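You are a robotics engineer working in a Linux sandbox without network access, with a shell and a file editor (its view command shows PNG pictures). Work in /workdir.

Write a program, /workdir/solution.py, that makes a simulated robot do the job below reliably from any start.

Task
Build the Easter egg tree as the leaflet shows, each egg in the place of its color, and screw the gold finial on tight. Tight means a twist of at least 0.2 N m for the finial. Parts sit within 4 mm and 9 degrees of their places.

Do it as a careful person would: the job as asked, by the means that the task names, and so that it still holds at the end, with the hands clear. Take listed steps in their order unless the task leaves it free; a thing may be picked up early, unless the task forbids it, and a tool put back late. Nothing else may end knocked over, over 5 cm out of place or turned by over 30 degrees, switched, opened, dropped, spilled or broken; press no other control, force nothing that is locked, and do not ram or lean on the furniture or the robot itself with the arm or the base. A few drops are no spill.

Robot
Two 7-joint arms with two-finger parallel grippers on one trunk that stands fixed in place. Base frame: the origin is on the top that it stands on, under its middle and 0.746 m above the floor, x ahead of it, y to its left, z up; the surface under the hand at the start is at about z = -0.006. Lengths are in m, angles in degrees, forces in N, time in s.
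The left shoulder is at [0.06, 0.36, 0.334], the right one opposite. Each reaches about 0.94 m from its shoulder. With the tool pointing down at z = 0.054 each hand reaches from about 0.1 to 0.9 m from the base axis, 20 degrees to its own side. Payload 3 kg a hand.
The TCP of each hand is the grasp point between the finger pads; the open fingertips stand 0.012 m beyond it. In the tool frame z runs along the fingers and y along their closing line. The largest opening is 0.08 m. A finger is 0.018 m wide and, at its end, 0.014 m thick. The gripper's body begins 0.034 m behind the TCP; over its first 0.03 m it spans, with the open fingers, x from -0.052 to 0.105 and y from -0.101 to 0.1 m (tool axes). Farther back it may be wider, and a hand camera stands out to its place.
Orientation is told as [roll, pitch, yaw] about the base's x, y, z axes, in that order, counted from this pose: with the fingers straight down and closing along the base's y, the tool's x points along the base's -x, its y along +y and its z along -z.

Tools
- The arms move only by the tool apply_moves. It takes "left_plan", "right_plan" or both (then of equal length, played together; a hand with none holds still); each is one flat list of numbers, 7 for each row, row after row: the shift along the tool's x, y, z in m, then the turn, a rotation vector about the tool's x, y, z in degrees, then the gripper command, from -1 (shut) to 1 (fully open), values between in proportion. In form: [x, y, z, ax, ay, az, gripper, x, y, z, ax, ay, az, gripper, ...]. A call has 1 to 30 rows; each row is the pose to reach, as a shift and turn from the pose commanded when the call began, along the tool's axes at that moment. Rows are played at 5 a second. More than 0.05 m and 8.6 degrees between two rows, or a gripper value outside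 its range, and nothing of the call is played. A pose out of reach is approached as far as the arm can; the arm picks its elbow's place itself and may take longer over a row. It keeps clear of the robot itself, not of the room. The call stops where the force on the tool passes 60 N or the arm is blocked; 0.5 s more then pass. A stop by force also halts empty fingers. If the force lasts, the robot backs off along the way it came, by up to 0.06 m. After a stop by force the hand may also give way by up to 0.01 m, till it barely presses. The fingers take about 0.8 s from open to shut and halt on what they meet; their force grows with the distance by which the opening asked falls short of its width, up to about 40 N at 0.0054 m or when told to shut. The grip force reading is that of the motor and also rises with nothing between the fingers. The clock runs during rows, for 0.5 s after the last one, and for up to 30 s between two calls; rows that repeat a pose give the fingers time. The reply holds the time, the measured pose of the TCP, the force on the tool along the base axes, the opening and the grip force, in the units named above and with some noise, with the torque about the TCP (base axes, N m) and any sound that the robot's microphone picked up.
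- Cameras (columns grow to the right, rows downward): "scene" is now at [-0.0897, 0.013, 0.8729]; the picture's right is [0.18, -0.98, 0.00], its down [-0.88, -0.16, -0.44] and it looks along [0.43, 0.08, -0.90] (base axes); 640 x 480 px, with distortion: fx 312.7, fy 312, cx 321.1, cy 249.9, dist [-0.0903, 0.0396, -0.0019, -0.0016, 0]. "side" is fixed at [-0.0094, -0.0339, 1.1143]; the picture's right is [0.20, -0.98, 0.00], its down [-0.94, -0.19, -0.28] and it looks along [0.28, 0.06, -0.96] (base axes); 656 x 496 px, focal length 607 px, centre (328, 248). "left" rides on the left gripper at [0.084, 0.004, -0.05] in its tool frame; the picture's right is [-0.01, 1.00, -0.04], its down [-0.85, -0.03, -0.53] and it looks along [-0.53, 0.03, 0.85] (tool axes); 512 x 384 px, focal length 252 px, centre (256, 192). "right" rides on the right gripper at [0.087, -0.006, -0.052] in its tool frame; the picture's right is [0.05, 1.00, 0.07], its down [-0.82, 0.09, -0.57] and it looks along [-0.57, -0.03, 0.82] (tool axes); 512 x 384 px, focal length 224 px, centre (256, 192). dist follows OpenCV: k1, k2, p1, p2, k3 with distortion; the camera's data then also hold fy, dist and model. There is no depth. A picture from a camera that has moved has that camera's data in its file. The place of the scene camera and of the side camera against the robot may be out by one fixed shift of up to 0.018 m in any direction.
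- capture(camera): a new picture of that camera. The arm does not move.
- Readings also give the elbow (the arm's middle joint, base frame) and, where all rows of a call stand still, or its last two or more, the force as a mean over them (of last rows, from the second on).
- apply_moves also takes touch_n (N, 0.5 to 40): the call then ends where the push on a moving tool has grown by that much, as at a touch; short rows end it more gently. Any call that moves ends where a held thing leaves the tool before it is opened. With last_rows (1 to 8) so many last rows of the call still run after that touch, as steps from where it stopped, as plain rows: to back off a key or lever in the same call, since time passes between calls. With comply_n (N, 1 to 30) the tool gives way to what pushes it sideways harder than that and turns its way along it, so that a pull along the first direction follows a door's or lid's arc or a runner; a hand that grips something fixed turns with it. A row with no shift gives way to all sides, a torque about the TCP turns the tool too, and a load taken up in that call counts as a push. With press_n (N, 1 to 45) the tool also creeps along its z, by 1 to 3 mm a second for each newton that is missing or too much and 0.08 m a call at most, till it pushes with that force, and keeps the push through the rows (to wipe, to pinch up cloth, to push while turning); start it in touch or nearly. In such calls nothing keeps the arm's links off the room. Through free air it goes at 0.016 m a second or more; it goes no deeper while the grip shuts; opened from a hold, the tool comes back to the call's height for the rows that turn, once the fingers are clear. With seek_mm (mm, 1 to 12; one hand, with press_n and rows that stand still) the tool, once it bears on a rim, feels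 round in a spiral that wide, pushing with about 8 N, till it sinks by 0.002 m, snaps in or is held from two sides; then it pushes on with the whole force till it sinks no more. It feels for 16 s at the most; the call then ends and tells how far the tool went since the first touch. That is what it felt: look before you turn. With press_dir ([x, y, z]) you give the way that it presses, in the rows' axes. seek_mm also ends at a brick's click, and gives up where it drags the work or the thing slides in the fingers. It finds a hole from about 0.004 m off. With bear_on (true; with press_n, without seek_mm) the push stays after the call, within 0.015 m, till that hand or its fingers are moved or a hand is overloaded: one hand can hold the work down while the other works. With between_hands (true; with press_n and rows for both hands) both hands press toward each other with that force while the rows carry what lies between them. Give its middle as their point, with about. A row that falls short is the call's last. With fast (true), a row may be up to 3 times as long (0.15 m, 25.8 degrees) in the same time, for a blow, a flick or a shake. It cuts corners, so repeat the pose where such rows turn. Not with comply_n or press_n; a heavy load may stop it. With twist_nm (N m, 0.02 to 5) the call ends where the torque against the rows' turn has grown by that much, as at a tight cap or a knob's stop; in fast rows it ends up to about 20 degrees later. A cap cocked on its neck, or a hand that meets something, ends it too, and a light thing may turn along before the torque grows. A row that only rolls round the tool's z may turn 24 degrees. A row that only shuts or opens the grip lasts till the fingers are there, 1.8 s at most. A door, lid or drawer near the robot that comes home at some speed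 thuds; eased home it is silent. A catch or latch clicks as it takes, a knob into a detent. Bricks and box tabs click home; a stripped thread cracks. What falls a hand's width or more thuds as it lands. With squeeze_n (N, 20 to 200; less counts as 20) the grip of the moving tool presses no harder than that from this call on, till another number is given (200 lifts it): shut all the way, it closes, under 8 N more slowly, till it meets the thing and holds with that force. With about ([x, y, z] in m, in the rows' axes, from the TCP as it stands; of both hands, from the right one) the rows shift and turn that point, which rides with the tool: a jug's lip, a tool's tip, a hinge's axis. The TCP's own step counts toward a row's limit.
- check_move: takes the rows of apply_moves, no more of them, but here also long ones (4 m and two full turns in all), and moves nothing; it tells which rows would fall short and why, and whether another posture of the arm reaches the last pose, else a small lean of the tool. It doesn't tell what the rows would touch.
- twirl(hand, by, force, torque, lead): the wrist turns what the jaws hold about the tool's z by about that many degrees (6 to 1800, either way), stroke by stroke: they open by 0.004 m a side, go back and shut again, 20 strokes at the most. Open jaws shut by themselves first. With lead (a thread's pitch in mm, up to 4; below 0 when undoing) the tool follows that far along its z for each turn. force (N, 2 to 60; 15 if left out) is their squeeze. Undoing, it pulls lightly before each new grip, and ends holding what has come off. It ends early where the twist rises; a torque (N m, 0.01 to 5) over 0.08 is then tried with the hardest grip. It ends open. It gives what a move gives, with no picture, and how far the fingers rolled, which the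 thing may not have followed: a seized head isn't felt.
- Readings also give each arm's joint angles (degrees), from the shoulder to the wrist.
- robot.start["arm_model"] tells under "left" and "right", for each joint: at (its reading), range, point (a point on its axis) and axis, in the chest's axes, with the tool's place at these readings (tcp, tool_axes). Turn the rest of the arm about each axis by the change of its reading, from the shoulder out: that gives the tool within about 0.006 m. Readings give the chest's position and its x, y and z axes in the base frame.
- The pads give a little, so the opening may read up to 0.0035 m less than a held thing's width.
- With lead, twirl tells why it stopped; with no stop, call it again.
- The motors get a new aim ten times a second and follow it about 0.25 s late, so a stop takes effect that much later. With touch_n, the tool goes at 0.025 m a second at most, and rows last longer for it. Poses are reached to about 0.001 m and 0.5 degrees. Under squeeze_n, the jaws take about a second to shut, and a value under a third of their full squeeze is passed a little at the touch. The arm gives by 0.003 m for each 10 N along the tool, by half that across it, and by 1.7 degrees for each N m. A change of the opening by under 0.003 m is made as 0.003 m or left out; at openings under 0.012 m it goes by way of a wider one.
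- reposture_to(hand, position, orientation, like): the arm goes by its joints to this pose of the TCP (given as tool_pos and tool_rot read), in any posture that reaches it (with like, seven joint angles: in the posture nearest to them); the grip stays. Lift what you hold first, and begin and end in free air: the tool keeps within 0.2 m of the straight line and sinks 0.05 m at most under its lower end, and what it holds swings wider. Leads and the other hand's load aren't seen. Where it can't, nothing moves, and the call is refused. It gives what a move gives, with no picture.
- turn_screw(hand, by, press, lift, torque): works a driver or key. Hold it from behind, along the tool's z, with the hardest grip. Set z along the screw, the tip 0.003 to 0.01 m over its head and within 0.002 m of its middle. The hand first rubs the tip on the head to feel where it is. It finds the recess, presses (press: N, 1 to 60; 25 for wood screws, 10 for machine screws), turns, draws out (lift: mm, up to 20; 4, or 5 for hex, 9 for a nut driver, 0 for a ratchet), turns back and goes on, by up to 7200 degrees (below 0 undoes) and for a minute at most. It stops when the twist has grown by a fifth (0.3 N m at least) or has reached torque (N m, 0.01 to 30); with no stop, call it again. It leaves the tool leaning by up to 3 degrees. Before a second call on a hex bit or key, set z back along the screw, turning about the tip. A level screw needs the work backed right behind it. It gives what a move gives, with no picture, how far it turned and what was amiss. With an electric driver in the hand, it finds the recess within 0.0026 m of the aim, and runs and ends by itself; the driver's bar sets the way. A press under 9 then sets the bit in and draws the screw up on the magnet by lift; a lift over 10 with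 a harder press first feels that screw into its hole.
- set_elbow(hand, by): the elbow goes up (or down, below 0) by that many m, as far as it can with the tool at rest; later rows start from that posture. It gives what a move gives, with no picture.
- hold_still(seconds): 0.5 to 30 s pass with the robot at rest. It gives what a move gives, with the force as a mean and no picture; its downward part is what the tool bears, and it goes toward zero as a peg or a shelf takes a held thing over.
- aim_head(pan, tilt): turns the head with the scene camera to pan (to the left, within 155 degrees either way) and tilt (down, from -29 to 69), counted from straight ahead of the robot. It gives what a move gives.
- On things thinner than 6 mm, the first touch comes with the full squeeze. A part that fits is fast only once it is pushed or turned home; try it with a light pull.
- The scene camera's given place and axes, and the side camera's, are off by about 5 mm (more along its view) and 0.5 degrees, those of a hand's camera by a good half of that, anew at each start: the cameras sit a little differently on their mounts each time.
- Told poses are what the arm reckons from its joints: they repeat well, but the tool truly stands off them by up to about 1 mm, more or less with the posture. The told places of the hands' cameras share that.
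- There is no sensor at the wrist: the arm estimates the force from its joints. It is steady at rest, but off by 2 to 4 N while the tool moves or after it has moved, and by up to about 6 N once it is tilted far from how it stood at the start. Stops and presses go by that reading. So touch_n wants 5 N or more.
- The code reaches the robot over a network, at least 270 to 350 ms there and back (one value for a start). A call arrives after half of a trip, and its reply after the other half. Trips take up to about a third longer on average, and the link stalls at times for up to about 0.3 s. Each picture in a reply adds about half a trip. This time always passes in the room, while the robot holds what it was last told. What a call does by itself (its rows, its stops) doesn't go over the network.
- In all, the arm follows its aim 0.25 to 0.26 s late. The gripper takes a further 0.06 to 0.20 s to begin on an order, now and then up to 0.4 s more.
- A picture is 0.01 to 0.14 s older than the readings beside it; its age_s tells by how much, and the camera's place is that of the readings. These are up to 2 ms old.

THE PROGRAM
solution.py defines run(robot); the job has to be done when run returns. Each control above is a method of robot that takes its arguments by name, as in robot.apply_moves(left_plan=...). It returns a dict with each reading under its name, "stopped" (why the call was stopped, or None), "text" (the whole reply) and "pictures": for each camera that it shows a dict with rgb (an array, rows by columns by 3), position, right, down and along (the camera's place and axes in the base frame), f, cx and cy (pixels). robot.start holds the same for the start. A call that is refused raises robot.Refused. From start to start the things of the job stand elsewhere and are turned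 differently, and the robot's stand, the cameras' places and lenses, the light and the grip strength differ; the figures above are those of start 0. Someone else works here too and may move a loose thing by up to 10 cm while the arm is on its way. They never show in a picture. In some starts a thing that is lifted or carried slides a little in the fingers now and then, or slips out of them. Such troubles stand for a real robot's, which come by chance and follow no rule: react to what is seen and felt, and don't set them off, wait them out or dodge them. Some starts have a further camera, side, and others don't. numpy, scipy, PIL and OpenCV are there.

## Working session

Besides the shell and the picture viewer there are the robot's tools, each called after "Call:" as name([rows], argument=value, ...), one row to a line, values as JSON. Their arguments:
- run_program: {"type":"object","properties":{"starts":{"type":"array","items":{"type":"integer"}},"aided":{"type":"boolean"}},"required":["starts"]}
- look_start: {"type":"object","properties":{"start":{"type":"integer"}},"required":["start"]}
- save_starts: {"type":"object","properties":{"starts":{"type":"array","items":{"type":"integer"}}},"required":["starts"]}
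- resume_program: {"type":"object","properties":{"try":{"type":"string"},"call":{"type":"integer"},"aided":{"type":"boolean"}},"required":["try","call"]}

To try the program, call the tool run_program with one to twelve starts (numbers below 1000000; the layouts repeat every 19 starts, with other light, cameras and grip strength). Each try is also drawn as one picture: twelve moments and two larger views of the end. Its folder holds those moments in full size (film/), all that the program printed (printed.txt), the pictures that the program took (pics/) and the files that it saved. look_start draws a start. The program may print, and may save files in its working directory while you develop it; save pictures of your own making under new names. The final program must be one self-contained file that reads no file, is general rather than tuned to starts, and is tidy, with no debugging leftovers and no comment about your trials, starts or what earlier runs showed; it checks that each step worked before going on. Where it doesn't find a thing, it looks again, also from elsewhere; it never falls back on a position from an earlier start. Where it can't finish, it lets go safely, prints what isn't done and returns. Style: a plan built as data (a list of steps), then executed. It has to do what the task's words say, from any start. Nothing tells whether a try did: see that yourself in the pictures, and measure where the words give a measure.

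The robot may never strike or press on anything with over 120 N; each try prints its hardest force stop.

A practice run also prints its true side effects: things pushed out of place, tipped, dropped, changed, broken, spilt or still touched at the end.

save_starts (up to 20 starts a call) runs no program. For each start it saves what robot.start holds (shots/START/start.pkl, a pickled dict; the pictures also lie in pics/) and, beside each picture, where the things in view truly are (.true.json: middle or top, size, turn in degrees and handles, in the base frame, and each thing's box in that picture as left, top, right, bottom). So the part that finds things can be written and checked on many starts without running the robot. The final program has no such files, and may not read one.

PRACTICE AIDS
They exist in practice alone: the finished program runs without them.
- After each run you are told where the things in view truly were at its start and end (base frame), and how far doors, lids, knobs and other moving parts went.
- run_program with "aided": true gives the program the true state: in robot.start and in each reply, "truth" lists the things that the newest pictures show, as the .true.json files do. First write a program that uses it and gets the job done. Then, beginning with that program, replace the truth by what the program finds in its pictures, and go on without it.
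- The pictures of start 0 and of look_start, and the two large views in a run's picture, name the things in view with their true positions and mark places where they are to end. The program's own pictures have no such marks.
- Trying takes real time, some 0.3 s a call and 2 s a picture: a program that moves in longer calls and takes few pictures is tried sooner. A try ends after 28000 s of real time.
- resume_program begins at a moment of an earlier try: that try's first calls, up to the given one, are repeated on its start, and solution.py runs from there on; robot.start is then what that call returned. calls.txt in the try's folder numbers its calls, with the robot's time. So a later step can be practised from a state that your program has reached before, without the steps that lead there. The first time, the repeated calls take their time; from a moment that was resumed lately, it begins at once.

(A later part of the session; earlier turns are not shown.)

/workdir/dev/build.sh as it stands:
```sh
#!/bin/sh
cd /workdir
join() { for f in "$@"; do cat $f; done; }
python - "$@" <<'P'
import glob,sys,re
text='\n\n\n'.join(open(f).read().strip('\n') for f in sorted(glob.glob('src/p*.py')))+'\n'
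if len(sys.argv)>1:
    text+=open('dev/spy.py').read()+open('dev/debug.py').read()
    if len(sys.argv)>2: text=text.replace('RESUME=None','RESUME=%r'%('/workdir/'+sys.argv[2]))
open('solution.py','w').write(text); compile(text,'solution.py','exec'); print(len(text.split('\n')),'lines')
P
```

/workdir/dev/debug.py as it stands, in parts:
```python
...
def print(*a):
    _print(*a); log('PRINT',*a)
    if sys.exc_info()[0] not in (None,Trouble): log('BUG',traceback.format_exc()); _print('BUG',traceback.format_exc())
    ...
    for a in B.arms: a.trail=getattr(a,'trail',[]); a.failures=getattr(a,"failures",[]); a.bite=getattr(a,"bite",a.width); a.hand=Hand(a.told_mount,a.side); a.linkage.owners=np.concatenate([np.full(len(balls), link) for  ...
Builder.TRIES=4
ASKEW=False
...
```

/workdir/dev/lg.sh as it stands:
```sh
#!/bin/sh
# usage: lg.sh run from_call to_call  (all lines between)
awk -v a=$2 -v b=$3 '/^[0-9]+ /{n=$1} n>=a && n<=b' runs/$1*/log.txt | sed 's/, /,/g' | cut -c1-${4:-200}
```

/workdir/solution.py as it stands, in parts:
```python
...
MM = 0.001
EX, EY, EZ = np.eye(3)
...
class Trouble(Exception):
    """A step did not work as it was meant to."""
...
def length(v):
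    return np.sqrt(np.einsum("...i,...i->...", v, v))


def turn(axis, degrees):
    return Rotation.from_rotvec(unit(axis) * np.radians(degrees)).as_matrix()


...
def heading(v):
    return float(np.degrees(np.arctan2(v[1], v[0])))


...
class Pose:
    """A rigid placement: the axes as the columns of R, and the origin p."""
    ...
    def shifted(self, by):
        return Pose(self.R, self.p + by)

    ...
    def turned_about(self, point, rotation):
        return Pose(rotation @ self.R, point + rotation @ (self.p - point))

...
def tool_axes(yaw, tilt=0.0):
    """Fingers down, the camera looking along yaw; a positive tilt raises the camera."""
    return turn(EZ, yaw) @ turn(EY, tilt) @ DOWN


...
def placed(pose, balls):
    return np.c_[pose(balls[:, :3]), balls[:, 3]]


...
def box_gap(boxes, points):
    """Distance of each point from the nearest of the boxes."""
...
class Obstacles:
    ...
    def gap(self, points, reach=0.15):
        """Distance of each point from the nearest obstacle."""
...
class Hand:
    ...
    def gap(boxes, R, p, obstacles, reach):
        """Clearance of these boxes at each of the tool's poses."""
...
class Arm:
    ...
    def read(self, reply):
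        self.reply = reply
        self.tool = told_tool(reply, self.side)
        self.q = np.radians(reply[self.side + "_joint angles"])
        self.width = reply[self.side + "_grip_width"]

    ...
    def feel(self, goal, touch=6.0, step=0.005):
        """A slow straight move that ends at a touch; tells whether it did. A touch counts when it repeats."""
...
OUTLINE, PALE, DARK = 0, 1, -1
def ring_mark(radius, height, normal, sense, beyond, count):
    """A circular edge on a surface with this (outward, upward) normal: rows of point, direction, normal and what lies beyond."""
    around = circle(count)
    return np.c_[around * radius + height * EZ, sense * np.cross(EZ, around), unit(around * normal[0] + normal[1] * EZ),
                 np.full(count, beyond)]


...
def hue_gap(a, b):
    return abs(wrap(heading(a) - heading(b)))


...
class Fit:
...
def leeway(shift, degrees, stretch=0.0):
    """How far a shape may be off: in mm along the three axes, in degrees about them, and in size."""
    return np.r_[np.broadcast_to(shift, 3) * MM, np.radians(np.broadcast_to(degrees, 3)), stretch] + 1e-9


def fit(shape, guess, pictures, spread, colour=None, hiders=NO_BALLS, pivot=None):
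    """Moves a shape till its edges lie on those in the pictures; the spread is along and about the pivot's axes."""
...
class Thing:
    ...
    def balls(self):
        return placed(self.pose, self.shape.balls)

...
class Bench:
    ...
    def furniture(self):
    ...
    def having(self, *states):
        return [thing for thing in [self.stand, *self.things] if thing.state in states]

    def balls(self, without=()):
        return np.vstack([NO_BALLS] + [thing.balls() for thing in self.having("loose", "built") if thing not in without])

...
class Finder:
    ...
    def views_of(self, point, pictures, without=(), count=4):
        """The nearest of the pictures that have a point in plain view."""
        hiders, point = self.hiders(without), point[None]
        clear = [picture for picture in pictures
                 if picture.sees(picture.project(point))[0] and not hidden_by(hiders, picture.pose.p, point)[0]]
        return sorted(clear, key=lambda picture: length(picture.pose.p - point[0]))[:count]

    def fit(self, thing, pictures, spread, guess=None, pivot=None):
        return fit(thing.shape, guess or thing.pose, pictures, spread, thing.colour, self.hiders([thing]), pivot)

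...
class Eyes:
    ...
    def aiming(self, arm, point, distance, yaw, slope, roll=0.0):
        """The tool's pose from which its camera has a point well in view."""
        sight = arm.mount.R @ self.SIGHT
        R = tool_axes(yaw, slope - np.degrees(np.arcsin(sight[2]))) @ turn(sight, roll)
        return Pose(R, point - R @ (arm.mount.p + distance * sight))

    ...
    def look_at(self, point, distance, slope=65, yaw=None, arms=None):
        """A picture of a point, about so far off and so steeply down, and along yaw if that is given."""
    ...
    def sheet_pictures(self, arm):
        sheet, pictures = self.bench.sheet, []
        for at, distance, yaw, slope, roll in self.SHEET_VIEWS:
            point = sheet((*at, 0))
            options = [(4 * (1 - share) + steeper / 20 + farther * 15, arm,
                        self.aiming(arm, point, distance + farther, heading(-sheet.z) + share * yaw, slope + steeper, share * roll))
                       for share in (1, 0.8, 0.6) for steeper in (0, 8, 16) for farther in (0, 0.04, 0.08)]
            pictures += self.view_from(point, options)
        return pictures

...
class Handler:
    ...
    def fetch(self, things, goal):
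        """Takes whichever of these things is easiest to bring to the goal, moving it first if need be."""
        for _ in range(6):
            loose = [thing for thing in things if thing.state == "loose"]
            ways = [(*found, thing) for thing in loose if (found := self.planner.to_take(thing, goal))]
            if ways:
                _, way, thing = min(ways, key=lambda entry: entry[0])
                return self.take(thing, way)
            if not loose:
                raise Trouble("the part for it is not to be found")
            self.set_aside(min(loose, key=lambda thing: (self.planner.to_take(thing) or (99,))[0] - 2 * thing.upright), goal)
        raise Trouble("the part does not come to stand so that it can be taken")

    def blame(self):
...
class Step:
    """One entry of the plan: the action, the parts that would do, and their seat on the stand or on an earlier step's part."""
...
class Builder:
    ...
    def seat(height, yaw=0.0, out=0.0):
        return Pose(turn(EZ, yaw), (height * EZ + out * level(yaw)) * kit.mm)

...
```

Call:
run_program(starts=[76,100,96,97,82,84], aided=true)

```text
start 76: the program ran to its end; ended at 1204 s after 759 calls; force stops 0; side effects: none; picture: runs/050_start76/film.png
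truly, at the start (base frame, m): longest branch middle [0.361, 0.333, 0.024], turned 86.0 degrees; spacer bead middle [0.472, -0.049, 0.016], turned -168.0 degrees; pink peg egg middle [0.499, 0.13, 0.024], turned 79.0 degrees; blue peg egg middle [0.437, -0.224, 0.024], turned -119.0 degrees; long branch middle [0.488, 0.333, 0.024], turned 80.0 degrees; spacer bead middle [0.218, 0.259, 0.016], turned -115.0 degrees; yellow peg egg middle [0.269, 0.018, 0.024], turned 102.0 degrees; green peg egg middle [0.446, -0.298, 0.024], turned 145.0 degrees; short branch middle [0.275, 0.324, 0.024], turned 80.0 degrees; spacer bead middle [0.17, 0.17, 0.008], turned 75.0 degrees; blue peg egg middle [0.36, -0.131, 0.024], turned -44.0 degrees; pink peg egg middle [0.582, -0.34, 0.009], turned 148.0 degrees; shortest branch middle [0.421, 0.334, 0.024], turned 102.0 degrees; spacer bead middle [0.144, -0.044, 0.008], turned 6.0 degrees; green peg egg middle [0.522, -0.203, 0.024], turned -56.0 degrees; yellow peg egg middle [0.348, -0.3, 0.024], turned -141.0 degrees
truly, at the end (base frame, m): longest branch middle [0.4, 0.082, 0.06], turned 90.0 degrees; spacer bead middle [0.4, 0.082, 0.074], turned 43.0 degrees; pink peg egg middle [0.4, 0.208, 0.082], turned -28.0 degrees; blue peg egg middle [0.399, -0.045, 0.082], turned -74.0 degrees; long branch middle [0.399, 0.082, 0.098], turned 1.0 degrees; spacer bead middle [0.399, 0.081, 0.15], turned 63.0 degrees; yellow peg egg middle [0.455, 0.082, 0.196], turned -33.0 degrees; green peg egg middle [0.503, 0.083, 0.12], turned -35.0 degrees; short branch middle [0.4, 0.082, 0.136], turned 91.0 degrees; spacer bead middle [0.399, 0.082, 0.188], turned 100.0 degrees; blue peg egg middle [0.398, 0.158, 0.158], turned -179.0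 degrees; pink peg egg middle [0.401, 0.006, 0.158], turned -117.0 degrees; shortest branch middle [0.399, 0.082, 0.174], turned 1.0 degrees; spacer bead middle [0.4, 0.082, 0.112], turned 110.0 degrees; green peg egg middle [0.343, 0.081, 0.196], turned -175.0 degrees; yellow peg egg middle [0.296, 0.08, 0.12], turned -8.0 degrees
The finial takes 0.75 N m after 5.5 turns.
The tree is built and its finial is tight.
wall 1740 robot 1608 calls 759 rss 472

start 100: the program ran to its end; ended at 1224 s after 757 calls; force stops 0; side effects: none; picture: runs/050_start100/film.png
truly, at the start (base frame, m): longest branch middle [0.315, 0.296, 0.024], turned 96.0 degrees; spacer bead middle [0.143, 0.107, 0.009], turned 116.0 degrees; pink peg egg middle [0.489, -0.319, 0.016], turned 14.0 degrees; blue peg egg middle [0.553, -0.302, 0.016], turned -48.0 degrees; long branch middle [0.429, 0.318, 0.024], turned 93.0 degrees; spacer bead middle [0.372, -0.245, 0.016], turned -97.0 degrees; yellow peg egg middle [0.371, -0.158, 0.024], turned -66.0 degrees; green peg egg middle [0.55, -0.15, 0.01], turned 103.0 degrees; short branch middle [0.265, 0.302, 0.024], turned 93.0 degrees; spacer bead middle [0.191, -0.091, 0.01], turned -159.0 degrees; blue peg egg middle [0.479, -0.006, 0.024], turned 126.0 degrees; pink peg egg middle [0.212, 0.206, 0.024], turned 140.0 degrees; shortest branch middle [0.371, 0.303, 0.024], turned 107.0 degrees; spacer bead middle [0.49, 0.05, 0.016], turned -150.0 degrees; green peg egg middle [0.17, 0.288, 0.024], turned 34.0 degrees; yellow peg egg middle [0.457, -0.181, 0.024], turned 23.0 degrees
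truly, at the end (base frame, m): longest branch middle [0.374, 0.074, 0.057], turned 96.0 degrees; spacer bead middle [0.374, 0.074, 0.105], turned -5.0 degrees; pink peg egg middle [0.384, 0.004, 0.148], turned -151.0 degrees; blue peg egg middle [0.365, 0.145, 0.148], turned 57.0 degrees; long branch middle [0.374, 0.074, 0.092], turned 7.0 degrees; spacer bead middle [0.375, 0.074, 0.141], turned 34.0 degrees; yellow peg egg middle [0.279, 0.063, 0.113], turned -35.0 degrees; green peg egg middle [0.323, 0.067, 0.183], turned 120.0 degrees; short branch middle [0.374, 0.074, 0.128], turned 97.0 degrees; spacer bead middle [0.374, 0.074, 0.176], turned -100.0 degrees; blue peg egg middle [0.387, -0.042, 0.078], turned -174.0 degrees; pink peg egg middle [0.362, 0.191, 0.077], turned -56.0 degrees; shortest branch middle [0.374, 0.074, 0.163], turned 7.0 degrees; spacer bead middle [0.375, 0.074, 0.07], turned 149.0 degrees; green peg egg middle [0.47, 0.085, 0.113], turned 63.0 degrees; yellow peg egg middle [0.427, 0.081, 0.183], turned -127.0 degrees
The finial takes 0.77 N m after 6.0 turns.
The tree is built and its finial is tight.
wall 1801 robot 1666 calls 757 rss 538

start 96: the program ran to its end; ended at 1223 s after 717 calls; force stops 0; side effects: none; picture: runs/050_start96/film.png
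truly, at the start (base frame, m): longest branch middle [0.417, 0.273, 0.02], turned 79.0 degrees; spacer bead middle [0.23, -0.021, 0.012], turned -44.0 degrees; pink peg egg middle [0.399, -0.274, 0.02], turned 70.0 degrees; blue peg egg middle [0.349, -0.149, 0.02], turned -6.0 degrees; long branch middle [0.536, 0.258, 0.02], turned 84.0 degrees; spacer bead middle [0.277, 0.33, 0.012], turned 0.0 degrees; yellow peg egg middle [0.317, -0.196, 0.02], turned 153.0 degrees; green peg egg middle [0.57, -0.276, 0.006], turned -110.0 degrees; short branch middle [0.344, 0.281, 0.02], turned 87.0 degrees; spacer bead middle [0.221, 0.176, 0.005], turned 105.0 degrees; blue peg egg middle [0.508, -0.384, 0.012], turned -27.0 degrees; pink peg egg middle [0.448, -0.362, 0.012], turned -31.0 degrees; shortest branch middle [0.471, 0.261, 0.02], turned 82.0 degrees; spacer bead middle [0.485, -0.068, 0.012], turned -145.0 degrees; green peg egg middle [0.382, -0.21, 0.02], turned 105.0 degrees; yellow peg egg middle [0.272, 0.232, 0.02], turned 168.0 degrees
truly, at the end (base frame, m): longest branch middle [0.422, 0.044, 0.053], turned 85.0 degrees; spacer bead middle [0.422, 0.044, 0.066], turned -145.0 degrees; pink peg egg middle [0.432, 0.16, 0.073], turned -67.0 degrees; blue peg egg middle [0.43, 0.114, 0.144], turned 25.0 degrees; long branch middle [0.422, 0.044, 0.088], turned 175.0 degrees; spacer bead middle [0.422, 0.044, 0.136], turned -49.0 degrees; yellow peg egg middle [0.474, 0.037, 0.179], turned 62.0 degrees; green peg egg middle [0.371, 0.051, 0.179], turned -53.0 degrees; short branch middle [0.423, 0.044, 0.123], turned 84.0 degrees; spacer bead middle [0.422, 0.044, 0.101], turned -86.0 degrees; blue peg egg middle [0.412, -0.073, 0.073], turned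 -102.0 degrees; pink peg egg middle [0.416, -0.026, 0.144], turned -150.0 degrees; shortest branch middle [0.422, 0.044, 0.159], turned 173.0 degrees; spacer bead middle [0.422, 0.044, 0.172], turned -84.0 degrees; green peg egg middle [0.518, 0.036, 0.109], turned -150.0 degrees; yellow peg egg middle [0.327, 0.053, 0.109], turned 48.0 degrees
The finial takes 0.78 N m after 4.6 turns.
The tree is built and its finial is tight.
wall 1778 robot 1638 calls 717 rss 393

start 97: the program ran to its end; ended at 1337 s after 789 calls; force stops 0; side effects: none; picture: runs/050_start97/film.png
truly, at the start (base frame, m): longest branch middle [0.344, 0.278, 0.028], turned 89.0 degrees; spacer bead middle [0.169, 0.05, 0.013], turned -135.0 degrees; pink peg egg middle [0.347, -0.322, 0.028], turned 0.0 degrees; blue peg egg middle [0.206, 0.274, 0.028], turned 28.0 degrees; long branch middle [0.445, 0.265, 0.028], turned -93.0 degrees; spacer bead middle [0.098, -0.032, 0.013], turned 113.0 degrees; yellow peg egg middle [0.397, -0.209, 0.028], turned 44.0 degrees; green peg egg middle [0.325, -0.183, 0.028], turned -86.0 degrees; short branch middle [0.28, 0.286, 0.028], turned 90.0 degrees; spacer bead middle [0.482, -0.093, 0.021], turned -142.0 degrees; blue peg egg middle [0.35, -0.117, 0.028], turned -147.0 degrees; pink peg egg middle [0.569, -0.221, 0.014], turned -31.0 degrees; shortest branch middle [0.395, 0.267, 0.028], turned 93.0 degrees; spacer bead middle [0.38, -0.284, 0.021], turned -35.0 degrees; green peg egg middle [0.232, -0.176, 0.028], turned -148.0 degrees; yellow peg egg middle [0.445, -0.369, 0.02], turned -143.0 degrees
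truly, at the end (base frame, m): longest branch middle [0.372, 0.048, 0.062], turned 90.0 degrees; spacer bead middle [0.372, 0.048, 0.111], turned -108.0 degrees; pink peg egg middle [0.372, 0.167, 0.083], turned 120.0 degrees; blue peg egg middle [0.374, -0.071, 0.083], turned -46.0 degrees; long branch middle [0.372, 0.048, 0.098], turned -1.0 degrees; spacer bead middle [0.372, 0.048, 0.183], turned 148.0 degrees; yellow peg egg middle [0.275, 0.05, 0.119], turned -120.0 degrees; green peg egg middle [0.32, 0.05, 0.19], turned -176.0 degrees; short branch middle [0.372, 0.048, 0.134], turned 88.0 degrees; spacer bead middle [0.372, 0.048, 0.075], turned -156.0 degrees; blue peg egg middle [0.375, 0.12, 0.154], turned 107.0 degrees; pink peg egg middle [0.371, -0.023, 0.155], turned -50.0 degrees; shortest branch middle [0.372, 0.048, 0.17], turned -3.0 degrees; spacer bead middle [0.372, 0.048, 0.147], turned -84.0 degrees; green peg egg middle [0.47, 0.047, 0.119], turned 138.0 degrees; yellow peg egg middle [0.426, 0.046, 0.19], turned -157.0 degrees
The finial takes 0.97 N m after 6.1 turns.
The tree is built and its finial is tight.
wall 1785 robot 1627 calls 789 rss 370

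start 82: the program ran to its end; ended at 1355 s after 811 calls; force stops 0; side effects: none; picture: runs/050_start82/film.png
truly, at the start (base frame, m): longest branch middle [0.327, 0.301, 0.027], turned 98.0 degrees; spacer bead middle [0.491, -0.166, 0.019], turned -145.0 degrees; pink peg egg middle [0.437, -0.236, 0.027], turned -34.0 degrees; blue peg egg middle [0.349, -0.359, 0.013], turned 175.0 degrees; long branch middle [0.431, 0.317, 0.027], turned 94.0 degrees; spacer bead middle [0.198, 0.197, 0.019], turned -60.0 degrees; yellow peg egg middle [0.526, -0.035, 0.017], turned 36.0 degrees; green peg egg middle [0.561, -0.236, 0.013], turned 74.0 degrees; short branch middle [0.248, 0.294, 0.027], turned 86.0 degrees; spacer bead middle [0.523, -0.3, 0.019], turned 35.0 degrees; blue peg egg middle [0.315, -0.071, 0.027], turned 175.0 degrees; pink peg egg middle [0.205, 0.29, 0.027], turned 96.0 degrees; shortest branch middle [0.377, 0.292, 0.027], turned 93.0 degrees; spacer bead middle [0.205, -0.143, 0.019], turned 161.0 degrees; green peg egg middle [0.293, -0.154, 0.027], turned 21.0 degrees; yellow peg egg middle [0.35, -0.141, 0.027], turned 173.0 degrees
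truly, at the end (base frame, m): longest branch middle [0.373, 0.066, 0.061], turned 94.0 degrees; spacer bead middle [0.373, 0.066, 0.074], turned -58.0 degrees; pink peg egg middle [0.365, 0.184, 0.081], turned -64.0 degrees; blue peg egg middle [0.371, 0.137, 0.152], turned -175.0 degrees; long branch middle [0.373, 0.066, 0.096], turned -178.0 degrees; spacer bead middle [0.373, 0.066, 0.18], turned -119.0 degrees; yellow peg egg middle [0.426, 0.067, 0.188], turned 146.0 degrees; green peg egg middle [0.321, 0.066, 0.188], turned 168.0 degrees; short branch middle [0.373, 0.066, 0.132], turned 92.0 degrees; spacer bead middle [0.373, 0.066, 0.109], turned 107.0 degrees; blue peg egg middle [0.381, -0.052, 0.081], turned -50.0 degrees; pink peg egg middle [0.375, -0.005, 0.152], turned -38.0 degrees; shortest branch middle [0.374, 0.066, 0.167], turned -179.0 degrees; spacer bead middle [0.373, 0.066, 0.145], turned 23.0 degrees; green peg egg middle [0.471, 0.07, 0.117], turned -174.0 degrees; yellow peg egg middle [0.276, 0.062, 0.117], turned -157.0 degrees
The finial takes 0.82 N m after 6.6 turns.
To set the yellow egg on the shortest branch: the yellow egg cannot be put down as it sits in the hand.
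The tree is built and its finial is tight.
wall 2038 robot 1828 calls 811 rss 405

start 84: the program ran to its end; ended at 757 s after 420 calls; force stops 0; side effects: none; picture: runs/050_start84/film.png
truly, at the start (base frame, m): longest branch middle [0.401, 0.276, 0.02], turned 85.0 degrees; spacer bead middle [0.461, -0.068, 0.012], turned 75.0 degrees; pink peg egg middle [0.501, -0.32, 0.02], turned -151.0 degrees; blue peg egg middle [0.24, -0.174, 0.02], turned -73.0 degrees; long branch middle [0.531, 0.272, 0.02], turned 98.0 degrees; spacer bead middle [0.477, -0.36, 0.012], turned 73.0 degrees; yellow peg egg middle [0.52, -0.22, 0.02], turned -41.0 degrees; green peg egg middle [0.353, -0.401, 0.005], turned 169.0 degrees; short branch middle [0.316, 0.289, 0.02], turned -74.0 degrees; spacer bead middle [0.202, 0.142, 0.004], turned -91.0 degrees; blue peg egg middle [0.469, -0.181, 0.02], turned 21.0 degrees; pink peg egg middle [0.426, -0.286, 0.02], turned -122.0 degrees; shortest branch middle [0.462, 0.281, 0.02], turned 91.0 degrees; spacer bead middle [0.164, -0.017, 0.004], turned -166.0 degrees; green peg egg middle [0.262, 0.308, 0.02], turned 166.0 degrees; yellow peg egg middle [0.349, -0.278, 0.02], turned -114.0 degrees
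truly, at the end (base frame, m): longest branch middle [0.42, 0.042, 0.056], turned 88.0 degrees; spacer bead middle [0.419, 0.041, 0.108], turned 48.0 degrees; pink peg egg middle [0.499, -0.32, 0.02], turned -152.0 degrees; blue peg egg middle [0.239, -0.174, 0.02], turned -73.0 degrees; long branch middle [0.42, 0.041, 0.094], turned 179.0 degrees; spacer bead middle [0.419, 0.041, 0.07], turned -96.0 degrees; yellow peg egg middle [0.518, -0.22, 0.02], turned -41.0 degrees; green peg egg middle [0.353, -0.401, 0.005], turned 169.0 degrees; short branch middle [0.419, 0.042, 0.132], turned -91.0 degrees; spacer bead middle [0.419, 0.042, 0.146], turned 57.0 degrees; blue peg egg middle [0.442, -0.12, 0.02], turned 21.0 degrees; pink peg egg middle [0.424, -0.286, 0.02], turned -123.0 degrees; shortest branch middle [0.419, 0.041, 0.17], turned 0.0 degrees; spacer bead middle [0.419, 0.041, 0.184], turned 165.0 degrees; green peg egg middle [0.261, 0.309, 0.02], turned 165.0 degrees; yellow peg egg middle [0.347, -0.278, 0.02], turned -114.0 degrees
To thread a bead on the short branch: the part has left the right hand.
To screw the finial on tight: the fingers did not close on the finial.
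To screw the finial on tight: the fingers did not close on the finial.
To screw the finial on tight: the part has left the left hand.
To screw the finial on tight: something nearby is not where it was.
Not done: screw the finial on tight; set the blue egg on the longest branch; set the pink egg on the longest branch; set the green egg on the long branch; set the yellow egg on the long branch; set the pink egg on the short branch; set the blue egg on the short branch; set the yellow egg on the shortest branch; set the green egg on the shortest branch; look the tree over
wall 670 robot 560 calls 420 rss 357
```

```bash
cd /workdir && grep -n "PRINT\|STEP" runs/050_start84/log.txt | tail -14 | cut -c1-140; n=$(grep "STEP screw" runs/050_start84/log.txt | awk '{print $NF}'); dev/lg.sh 050_start84 $n 420 170 | grep -v "fit .*branch\|fit stand\| repos " | head -150
```

```text
346:==== STEP thread on the short branch call 179
392:==== STEP straighten the short branch call 206
394:==== STEP thread a bead on the short branch call 206
418:PRINT To thread a bead on the short branch: the part has left the right hand.
479:==== STEP thread on the shortest branch call 259
526:==== STEP straighten the shortest branch call 287
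528:==== STEP thread a bead on the shortest branch call 287
569:==== STEP screw the finial on tight call 314
593:PRINT To screw the finial on tight: the fingers did not close on the finial.
635:PRINT To screw the finial on tight: the fingers did not close on the finial.
679:PRINT To screw the finial on tight: the part has left the left hand.
748:PRINT To screw the finial on tight: something nearby is not where it was.
755:PRINT Not done: screw the finial on tight; set the blue egg on the longest branch; set the pink egg on the longest branch; set the green
765:PRINT wall 670 robot 560 calls 420 rss 357
314 capture right #89
    fit bead sup 0.71 n 71 d [-1.2,-0.5,0.8] 1.2
  sits bead True
==== done thread a bead on the shortest branch 41s ERR [0.7,0.5,-0.7] tilt 0/0
==== STEP screw the finial on tight call 314
  to_take finial  None 0.0s
  to_take finial  (3.72,'right',[250.0,-52.1,14.2],'tilt 10') 0.4s
  to_take finial  (3.72,'right',[250.0,-52.1,14.2],'tilt 10') 0.4s
  to_take finial ghost (1.09,'left',[324.5,-140.7,21.0],'tilt 0') 0.3s
  to_take finial  (9.54,'left',[244.8,-57.3,21.4],'tilt -30') 1.9s
  to_take finial ghost (5.84,'left',[323.5,-142.9,19.6],'tilt -30') 3.2s
  to_take finial  (3.53,'right',[245.3,-50.0,14.2],'tilt 10') 0.5s
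315 561.8 apply r [0.4194,0.0408,0.2444] [-0.3,0.7,0.3] F [0.8,0.4,0.6] -0.01 w 0.0576  
318 capture right #90
    fit blue egg sup 0.72 n 138 d [-0.4,0.9,1.0] 0.7
    fit finial sup 0.93 n 85 d [-0.2,-0.1,0.3] 0.5
    fit finial sup 0.92 n 85 d [-0.2,-0.1,0.2] 0.6
319 568.8 apply r [0.2451,-0.0497,0.0286] [0.0,10.0,20.0] F [2.9,1.8,0.8] 0.07 w 0.0576  
320 570.2 apply r [0.245,-0.0495,0.0146] [0.0,10.0,20.0] F [2.9,3.4,0.0] -0.1 w 0.0576  
321 capture right #91
    fit finial sup 0.89 n 143 d [-0.4,-0.1,-0.3] 0.9
    fit finial sup 0.89 n 143 d [-0.3,-0.0,-0.3] 0.9
322 571.9 apply r [0.245,-0.0505,0.0134] [0.0,10.0,20.0] F [3.3,3.6,-0.8] -0.12 w 0.0576  
323 573.1 apply r [0.2442,-0.0492,0.0147] [0.0,10.0,19.4] F [2.6,1.7,-0.9] -0.1 w 0.0576  
324 575.8 apply r [0.244,-0.049,0.0146] [0.0,10.0,19.6] F [3.3,2.0,-1.2] -0.03 w 0.0307  
325 577.2 apply r [0.2448,-0.0491,0.0146] [0.0,10.0,19.6] F [3.8,1.1,-1.1] -0.08 w 0.0576  
PRINT To screw the finial on tight: the fingers did not close on the finial.
326 579.4 apply r [0.2542,-0.0464,0.0825] [0.1,10.0,19.6] F [2.9,2.9,0.1] -0.09 w 0.0576  
328 capture right #92
330 capture right #93
332 capture right #94
334 capture right #95
336 capture right #96
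  find_lost True 1.0s [('finial','loose',[255.2,-43.1,12.8],'')]
  to_take finial  None 0.1s
  to_take finial  (3.33,'right',[254.2,-49.2,13.8],'tilt 10') 0.4s
  to_take finial  (3.33,'right',[254.2,-49.2,13.8],'tilt 10') 0.4s
  to_take finial ghost (1.09,'left',[324.5,-140.7,21.0],'tilt 0') 0.3s
  to_take finial  (8.84,'right',[247.1,-49.0,20.7],'tilt -30') 1.4s
  to_take finial ghost (7.47,'right',[318.5,-145.1,16.1],'tilt -10') 3.0s
  to_take finial  (3.66,'right',[254.0,-47.3,13.5],'tilt 10') 0.6s
337 603.1 apply r [0.2366,-0.0414,0.1883] [0.2,6.0,40.0] F [3.0,0.4,-0.3] 0.05 w 0.0576  
339 capture right #97
    fit finial sup 0.91 n 85 d [0.4,-0.5,1.0] 1.5
    fit finial sup 0.91 n 85 d [0.4,-0.4,0.9] 1.5
340 609.3 apply r [0.2546,-0.0485,0.0292] [0.1,10.2,82.5] F [1.2,0.8,0.7] 0.01 w 0.0576  
341 610.8 apply r [0.2546,-0.0483,0.0148] [0.2,10.3,82.5] F [1.6,2.2,0.6] 0.04 w 0.0576  
342 capture right #98
    fit finial sup 0.80 n 141 d [0.1,-0.5,-0.4] 1.4
    fit finial sup 0.80 n 141 d [0.1,-0.5,-0.4] 1.4
343 612.5 apply r [0.2539,-0.0483,0.014] [-0.4,9.7,82.4] F [1.9,2.5,0.9] -0.01 w 0.0576  
344 613.6 apply r [0.2554,-0.0488,0.0139] [0.2,9.7,83.0] F [1.2,2.6,0.7] -0.11 w 0.0576  
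345 615.8 apply r [0.2575,-0.0483,0.0139] [0.1,10.1,82.8] F [4.9,0.6,1.1] -0.1 w 0.029  ['stopped in row 1 (right hand): the held thing left the tool; the commanded pose 
346 617.7 apply r [0.2578,-0.0483,0.0138] [0.0,10.1,82.8] F [0.5,1.4,0.9] -0.19 w 0.0585  
PRINT To screw the finial on tight: the fingers did not close on the finial.
347 619.8 apply r [0.254,-0.0382,0.0826] [0.0,10.1,82.8] F [2.5,0.0,-0.4] -0.11 w 0.0585  
349 capture right #99
351 capture right #100
353 capture right #101
355 capture right #102
357 capture right #103
  find_lost True 0.7s [('finial','loose',[260.2,-29.4,13.5],'')]
  to_take finial  None 0.3s
  to_take finial  (0.32,'right',[259.6,-31.8,14.9],'tilt -5') 0.4s
  to_take finial  (0.32,'right',[259.6,-31.8,14.9],'tilt -5') 0.4s
  to_take finial ghost (1.09,'left',[324.5,-140.7,21.0],'tilt 0') 0.3s
  to_take finial  (4.23,'left',[259.6,-31.8,14.9],'tilt 45') 2.6s
358 641.8 apply l [0.4352,0.4126,0.3347] [0.1,0.1,7.8] F [0.8,0.8,0.1] -0.02 w 0.0442  
363 capture left #104
    fit finial sup 0.88 n 73 d [-0.3,-0.8,0.6] 0.5
    fit finial sup 0.87 n 73 d [-0.3,-0.8,0.6] 0.5
364 654.0 apply l [0.2595,-0.0317,0.029] [-0.2,45.1,-104.7] F [1.1,-0.7,0.8] 0.03 w 0.0442  
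365 655.5 apply l [0.2595,-0.0323,0.016] [-0.2,45.1,-104.7] F [1.9,-0.8,1.2] 0.05 w 0.0442  
366 capture left #105
    fit finial sup 0.81 n 117 d [-0.3,0.2,-0.3] 0.2
    fit finial sup 0.82 n 117 d [-0.3,0.2,-0.3] 0.2
367 657.1 apply l [0.2582,-0.0321,0.0147] [-0.1,45.1,-104.7] F [2.1,-0.5,1.3] 0.08 w 0.0442  
368 658.3 apply l [0.2596,-0.0328,0.0158] [-0.2,45.1,-104.2] F [1.9,-0.5,1.7] -0.05 w 0.0442  
369 660.4 apply l [0.2598,-0.0327,0.0156] [-0.1,45.1,-104.2] F [1.6,-0.9,1.9] -0.06 w 0.0294  
370 662.1 apply l [0.252,-0.0596,0.0579] [-0.2,44.9,-104.5] F [1.7,-0.1,1.1] -0.13 w 0.0179  ['stopped in row 4 (left hand): the held thing left the tool; the commanded p
371 664.0 hold_ r [0.4372,-0.3202,0.334] [0.1,0.0,5.9] F [2.1,3.2,-1.0] -0.13 w 0.0585  
PRINT To screw the finial on tight: the part has left the left hand.
374 capture left #106
376 capture left #107
379 capture left #108
382 capture left #109
385 capture right #110
  find_lost True 0.6s [('finial','loose',[258.0,-24.7,14.1],'')]
  to_take finial  None 0.3s
  to_take finial  (0.31,'right',[257.3,-27.0,15.6],'tilt -5') 0.5s
  to_take finial  (0.31,'right',[257.3,-27.0,15.6],'tilt -5') 0.5s
  to_take finial ghost (1.09,'left',[324.5,-140.7,21.0],'tilt 0') 0.3s
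  to_take finial  (6.56,'left',[257.3,-27.0,15.6],'tilt 45') 3.4s
386 697.7 apply l [0.4354,0.4126,0.3345] [-0.1,0.0,7.8] F [0.7,-0.2,0.5] -0.11 w 0.0445  
391 capture left #111
    fit finial sup 0.92 n 73 d [-0.2,-0.3,0.2] 0.5
    fit finial sup 0.92 n 73 d [-0.2,-0.3,0.2] 0.5
392 710.4 apply l [0.2572,-0.0266,0.0299] [-0.1,44.8,-107.6] F [3.3,-1.7,1.6] 0.15 w 0.0445  
393 711.9 apply l [0.2568,-0.0274,0.0156] [-0.1,44.8,-107.6] F [2.5,-1.4,0.7] 0.06 w 0.0445  
394 capture left #112
    fit finial sup 0.85 n 117 d [0.2,0.4,-0.5] 0.3
    fit finial sup 0.85 n 117 d [0.2,0.3,-0.5] 0.3
395 713.6 apply l [0.2571,-0.0262,0.0157] [-0.3,45.3,-108.2] F [2.6,-1.2,0.7] 0.09 w 0.0445  
396 714.7 apply l [0.2569,-0.0274,0.0158] [0.6,44.9,-107.6] F [1.5,-1.0,0.8] 0.0 w 0.0445  
397 717.0 apply l [0.257,-0.0272,0.0157] [0.6,44.9,-107.6] F [1.8,-1.0,0.9] 0.02 w 0.0291  
398 719.0 apply l [0.2454,-0.0643,0.0691] [-0.1,44.8,-107.6] F [2.6,-0.8,0.8] -0.11 w 0.0291  
404 capture left #113
    in hand True sup 0.64/0.65 d [-0.2,-0.2,0.5] [-0.0,0.1,0.0]  0.2s
  seat [323.6,-141.9,22.8] goal [324.5,-140.7,16.6]
405 731.7 apply l [0.324,-0.1413,0.0369] [-0.1,-28.4,60.3] F [1.9,-0.5,0.4] 0.23 w 0.0291  
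406 732.8 apply l [0.3237,-0.1424,0.0371] [-0.1,-28.4,59.8] F [1.8,-0.5,0.1] 0.15 w 0.0291  
407 734.0 apply l [0.3228,-0.1415,0.0361] [0.2,-28.3,59.6] F [1.3,-0.3,0.1] 0.11 w 0.0291  
408 736.6 apply l [0.3235,-0.1416,0.0226] [0.4,-28.3,59.6] F [1.1,0.4,3.3] 0.1 w 0.0291  
409 738.1 apply l [0.3234,-0.1417,0.0212] [0.4,-28.3,59.6] F [1.0,-0.9,0.3] 0.1 w 0.0441  
410 740.0 apply l [0.309,-0.1662,0.0737] [0.4,-28.3,59.6] F [1.8,-0.1,0.5] -0.14 w 0.0441  
411 capture left #114
  to_take finial  (1.01,'left',[320.9,-145.7,21.1],'tilt 0') 0.2s
412 742.0 apply l [0.309,-0.1662,0.0738] [0.4,-28.3,59.6] F [1.7,0.0,0.4] -0.15 w 0.0441  
414 capture left #115
    fit blue egg sup 0.69 n 123 d [-1.6,0.2,1.1] 0.2
    fit blue egg sup 0.11 n 122 d [0.0,0.1,-0.5] 0.3
    fit finial sup 0.75 n 66 d [0.4,0.5,-0.1] 0.0
    fit finial sup 0.76 n 66 d [0.3,0.4,0.0] 0.0
PRINT To screw the finial on tight: something nearby is not where it was.
==== FAILED screw the finial on tight 144s 
PRINT Not done: screw the finial on tight; set the blue egg on the longest branch; set the pink egg on the longest branch; set the green egg on the long branch; set the y
420 capture scene #116
FINAL thread on the longest branch built ERR [-0.7,-0.5,0.5] tilt 0/0 yaw -91.8/88.0
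FINAL thread a bead on the longest branch built ERR [0.5,-0.1,0.5] tilt 0/0
FINAL thread on the long branch built ERR [-0.5,-0.0,0.1] tilt 0/0 yaw -1.5/179.0
FINAL thread a bead on the long branch built ERR [0.5,-0.1,0.4] tilt 0/0
FINAL thread on the short branch built ERR [0.4,-0.6,-0.3] tilt 0/0 yaw -90.8/-91.0
FINAL thread a bead on the short branch built ERR [0.5,-1.1,0.3] tilt 0/180
FINAL thread on the shortest branch built ERR [0.4,-0.1,-0.1] tilt 0/0 yaw 0.6/0.0
FINAL thread a bead on the shortest branch built ERR [0.5,-0.1,0.2] tilt 0/0
PRINT wall 670 robot 560 calls 420 rss 357
```

```bash
cd /workdir && cat > dev/e_tmp.py <<'E'
from dev.ed import sub
sub('    TRIES = 6\n','    TRIES = 12\n')
sub('The cost of poses like those at which things have gone wrong before.','The cost of poses like those at which this arm has already met trouble.')
E
python -m dev.e_tmp; sed -i 's/^Builder.TRIES=4/Builder.TRIES=9/' dev/debug.py; dev/build.sh; awk 'length>130 {print FILENAME":"FNR": "length": "$0}' src/*.py; python -m pyflakes solution.py 2>&1 | head; python - <<'E'
import re,ast
t=open('solution.py').read(); tree=ast.parse(t)
names=[n.name for n in ast.walk(tree) if isinstance(n,(ast.FunctionDef,ast.ClassDef))]+re.findall(r'\b[A-Z_]{3,}\b',t)+re.findall(r'self\.(\w+)',t)
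print([n for n in set(names) if len(re.findall(r'\b%s\b'%n,t))<2])
E
```

```text
2448 lines
src/p1_arm.py:475: 131:         poses = [start.turned_about(centre, turn(start.z, share * degrees)).shifted(share * advance * start.z) for share in shares]
src/p2_picture.py:80: 133:     return cv2.GaussianBlur(np.dstack([xx - yy, 2 * xy]) / full[..., None], (0, 0), 0.8) * (picture.depths == picture.FAR)[..., None]
src/p3_shapes.py:138: 136:                             [ring_mark(4.9, -18, (0, -1), 1, DARK, 14)], [[(0, 0, -5, 15.5), (0, 0, 4, 15), (0, 0, 12, 14.8)]], self.mm)
src/p5_bench.py:170: 136:         found = found[(Obstacles(balls=[bench.balls()]).gap(found) > 0.4 * radius) & (box_gap(bench.furniture().boxes, found) > -0.015)]
src/p5_bench.py:196: 136:                 middles = [middle for middle, span in (((a + b) / 2, 2), (a, 1), (b, 1)) if abs(length(b - a) - span * radius) < 8 * MM]
src/p5_bench.py:213: 133:             alike = [thing for thing in things if hue_gap(thing.colour, colour) < 28 and length(colour) > 0.3 * length(thing.colour)]
src/p5_bench.py:256: 135:             if other is not thing and length(other.pose.p - picture.pose.p) < 0.25 and self.views_of(other.pose.p, [picture], [other]):
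src/p6_eyes.py:49: 134:         """Goes to the best of these (cost, arm, pose) vantages and gives a list of the picture from there; empty if there is none."""
src/p6_eyes.py:104: 132:                         self.aiming(arm, point, distance + farther, heading(-sheet.z) + share * yaw, slope + steeper, share * roll))
src/p6_eyes.py:110: 134:         return [picture for x, y in spots for picture in self.look_at(self.bench.mat((x, arm.sign * y, 0)), distance, 70, arms=[arm])]
src/p7_hands.py:24: 138:         """The tool's pose, turned least from the axes near, that brings a held shape here. On the ground it rights itself from a lean."""
src/p7_hands.py:54: 133:         found = [((lift + along) / 8, Pose(tool_axes(heading(pose.z) + yaw, tilt), waist + (lift * EZ + along * pose.z) * MM), width)
src/p7_hands.py:342: 131:         arm.feel(arm.aim.shifted(-depth * EZ), touch=8 if thing.kind == "branch" else 6, step=0.005 if goal.rise > 0.03 else 0.002)
src/p8_job.py:131: 132:         found = max((self.finder.fit(thing, pictures, leeway((1.5, 1.5, 2), degrees), place @ Pose(turn(EZ, yaw))) for yaw in yaws),
src/p8_job.py:151: 131:         tree = np.vstack([placed(self.bench.stand.pose @ step.seat, step.parts[0].shape.balls) for step in self.plan if step.seat])
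src/p8_job.py:288: 134:         bead = Step(f"thread a bead on the {size} branch", Builder.thread_bead, beads, seat(top + kit.bead.foot / kit.mm), vital=True)
python3.13: No module named pyflakes
['RANSAC', 'BORDER_REPLICATE', '__matmul__', 'INTER_NEAREST', '__add__', '__call__']
```

```bash
cd /workdir && cat > dev/e_tmp.py <<'E'
from dev.ed import sub
sub('''            if not loose:
                raise Trouble("the part for it is not to be found")
''','''            if not loose:
                for thing in set(things) & set(self.eyes.bench.having("gone")):
                    thing.state = "lost"
                raise Trouble("the part for it is not to be found")
''')
sub('''        poses = [start.turned_about(centre, turn(start.z, share * degrees)).shifted(share * advance * start.z) for share in shares]
''','''        poses = [start.turned_about(centre, turn(start.z, share * degrees)).shifted(share * advance * start.z)
                 for share in shares]
''')
sub('''    return cv2.GaussianBlur(np.dstack([xx - yy, 2 * xy]) / full[..., None], (0, 0), 0.8) * (picture.depths == picture.FAR)[..., None]
''','''    grain = cv2.GaussianBlur(np.dstack([xx - yy, 2 * xy]) / full[..., None], (0, 0), 0.8)
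    return grain * (picture.depths == picture.FAR)[..., None]
''')
sub('''                            [ring_mark(4.9, -18, (0, -1), 1, DARK, 14)], [[(0, 0, -5, 15.5), (0, 0, 4, 15), (0, 0, 12, 14.8)]], self.mm)
''','''                            [ring_mark(4.9, -18, (0, -1), 1, DARK, 14)],
                            [[(0, 0, -5, 15.5), (0, 0, 4, 15), (0, 0, 12, 14.8)]], self.mm)
''')
sub('''        found = found[(Obstacles(balls=[bench.balls()]).gap(found) > 0.4 * radius) & (box_gap(bench.furniture().boxes, found) > -0.015)]
''','''        unknown = Obstacles(balls=[bench.balls()]).gap(found) > 0.4 * radius
        found = found[unknown & (box_gap(bench.furniture().boxes, found) > -0.015)]
''')
sub('''                middles = [middle for middle, span in (((a + b) / 2, 2), (a, 1), (b, 1)) if abs(length(b - a) - span * radius) < 8 * MM]
                for middle in middles:
''','''                spans = ((a + b) / 2, 2 * radius), (a, radius), (b, radius)
                for middle in [middle for middle, span in spans if abs(length(b - a) - span) < 8 * MM]:
''')
sub('''            alike = [thing for thing in things if hue_gap(thing.colour, colour) < 28 and length(colour) > 0.3 * length(thing.colour)]
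''','''            alike = [thing for thing in things
                     if hue_gap(thing.colour, colour) < 28 and length(colour) > 0.3 * length(thing.colour)]
''')
sub('''            if other is not thing and length(other.pose.p - picture.pose.p) < 0.25 and self.views_of(other.pose.p, [picture], [other]):
''','''            near = other is not thing and length(other.pose.p - picture.pose.p) < 0.25
            if near and self.views_of(other.pose.p, [picture], [other]):
''')
sub('''"""Goes to the best of these (cost, arm, pose) vantages and gives a list of the picture from there; empty if there is none."""''',
'''"""Goes to the best of these (cost, arm, pose) vantages. Gives a list with the picture from there, or an empty one."""''')
sub('''            point = sheet((*at, 0))
            options = [(4 * (1 - share) + steeper / 20 + farther * 15, arm,
                        self.aiming(arm, point, distance + farther, heading(-sheet.z) + share * yaw, slope + steeper, share * roll))
''','''            point, facing = sheet((*at, 0)), heading(-sheet.z)
            options = [(4 * (1 - share) + steeper / 20 + farther * 15, arm,
                        self.aiming(arm, point, distance + farther, facing + share * yaw, slope + steeper, share * roll))
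''')
sub('''        return [picture for x, y in spots for picture in self.look_at(self.bench.mat((x, arm.sign * y, 0)), distance, 70, arms=[arm])]
''','''        points = self.bench.mat([(x, arm.sign * y, 0) for x, y in spots])
        return [picture for point in points for picture in self.look_at(point, distance, 70, arms=[arm])]
''')
sub('''"""The tool's pose, turned least from the axes near, that brings a held shape here. On the ground it rights itself from a lean."""''',
'''"""The tool's pose, turned least from the axes near, that brings a held shape here. On the ground it may lean."""''')
sub('''        found = [((lift + along) / 8, Pose(tool_axes(heading(pose.z) + yaw, tilt), waist + (lift * EZ + along * pose.z) * MM), width)
                 for yaw in (0, 180) for tilt in range(-35, 61, 5) for lift in (1.5, 3.5, 5.5) for along in (0, 5)]
''','''        found = [((lift + along) / 8, Pose(tool_axes(yaw, tilt), waist + (lift * EZ + along * pose.z) * MM), width)
                 for yaw in (heading(pose.z), heading(-pose.z)) for tilt in range(-35, 61, 5)
                 for lift in (1.5, 3.5, 5.5) for along in (0, 5)]
''')
sub('''        arm.feel(arm.aim.shifted(-depth * EZ), touch=8 if thing.kind == "branch" else 6, step=0.005 if goal.rise > 0.03 else 0.002)
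''','''        touch, step = 8 if thing.kind == "branch" else 6, 0.005 if goal.rise > 0.03 else 0.002
        arm.feel(arm.aim.shifted(-depth * EZ), touch, step)
''')
sub('''        found = max((self.finder.fit(thing, pictures, leeway((1.5, 1.5, 2), degrees), place @ Pose(turn(EZ, yaw))) for yaw in yaws),
                    key=Fit.evidence)
''','''        found = max((self.finder.fit(thing, pictures, leeway((1.5, 1.5, 2), degrees), place @ Pose(turn(EZ, yaw)))
                     for yaw in yaws), key=Fit.evidence)
''')
sub('''        tree = np.vstack([placed(self.bench.stand.pose @ step.seat, step.parts[0].shape.balls) for step in self.plan if step.seat])
''','''        stand = self.bench.stand.pose
        tree = np.vstack([placed(stand @ step.seat, step.parts[0].shape.balls) for step in self.plan if step.seat])
''')
sub('''        bead = Step(f"thread a bead on the {size} branch", Builder.thread_bead, beads, seat(top + kit.bead.foot / kit.mm), vital=True)
''','''        bead = Step(f"thread a bead on the {size} branch", Builder.thread_bead, beads,
                    seat(top + kit.bead.foot / kit.mm), vital=True)
''')
E
python -m dev.e_tmp; dev/build.sh; awk 'length>130' solution.py | wc -l; OMP_NUM_THREADS=1 timeout 500 python -m dev.fake 206 207 &  OMP_NUM_THREADS=1 python -m dev.t2 050_start84 050_start82; wait; rm -rf runs/039_* runs/048_*; df -h /workdir | tail -1; md5sum solution.py
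```

```text
2461 lines
0
050_start84 True 26 12s
050_start82 True 26 11s
206 106s calls 457 short 0 {'aside': 6, 'worst': [('f', 6.3), ('e', 6.2), ('e', 8.0)], 'turn': [1.5, 1.7, 1.6, 1.3], 'held': [3.8], 'grope': [(5, 2)]} []
/dev/vda        252G  4.2G   77G   6% /
f4effc6e6500b8b56539d91b6c35d738  solution.py
```

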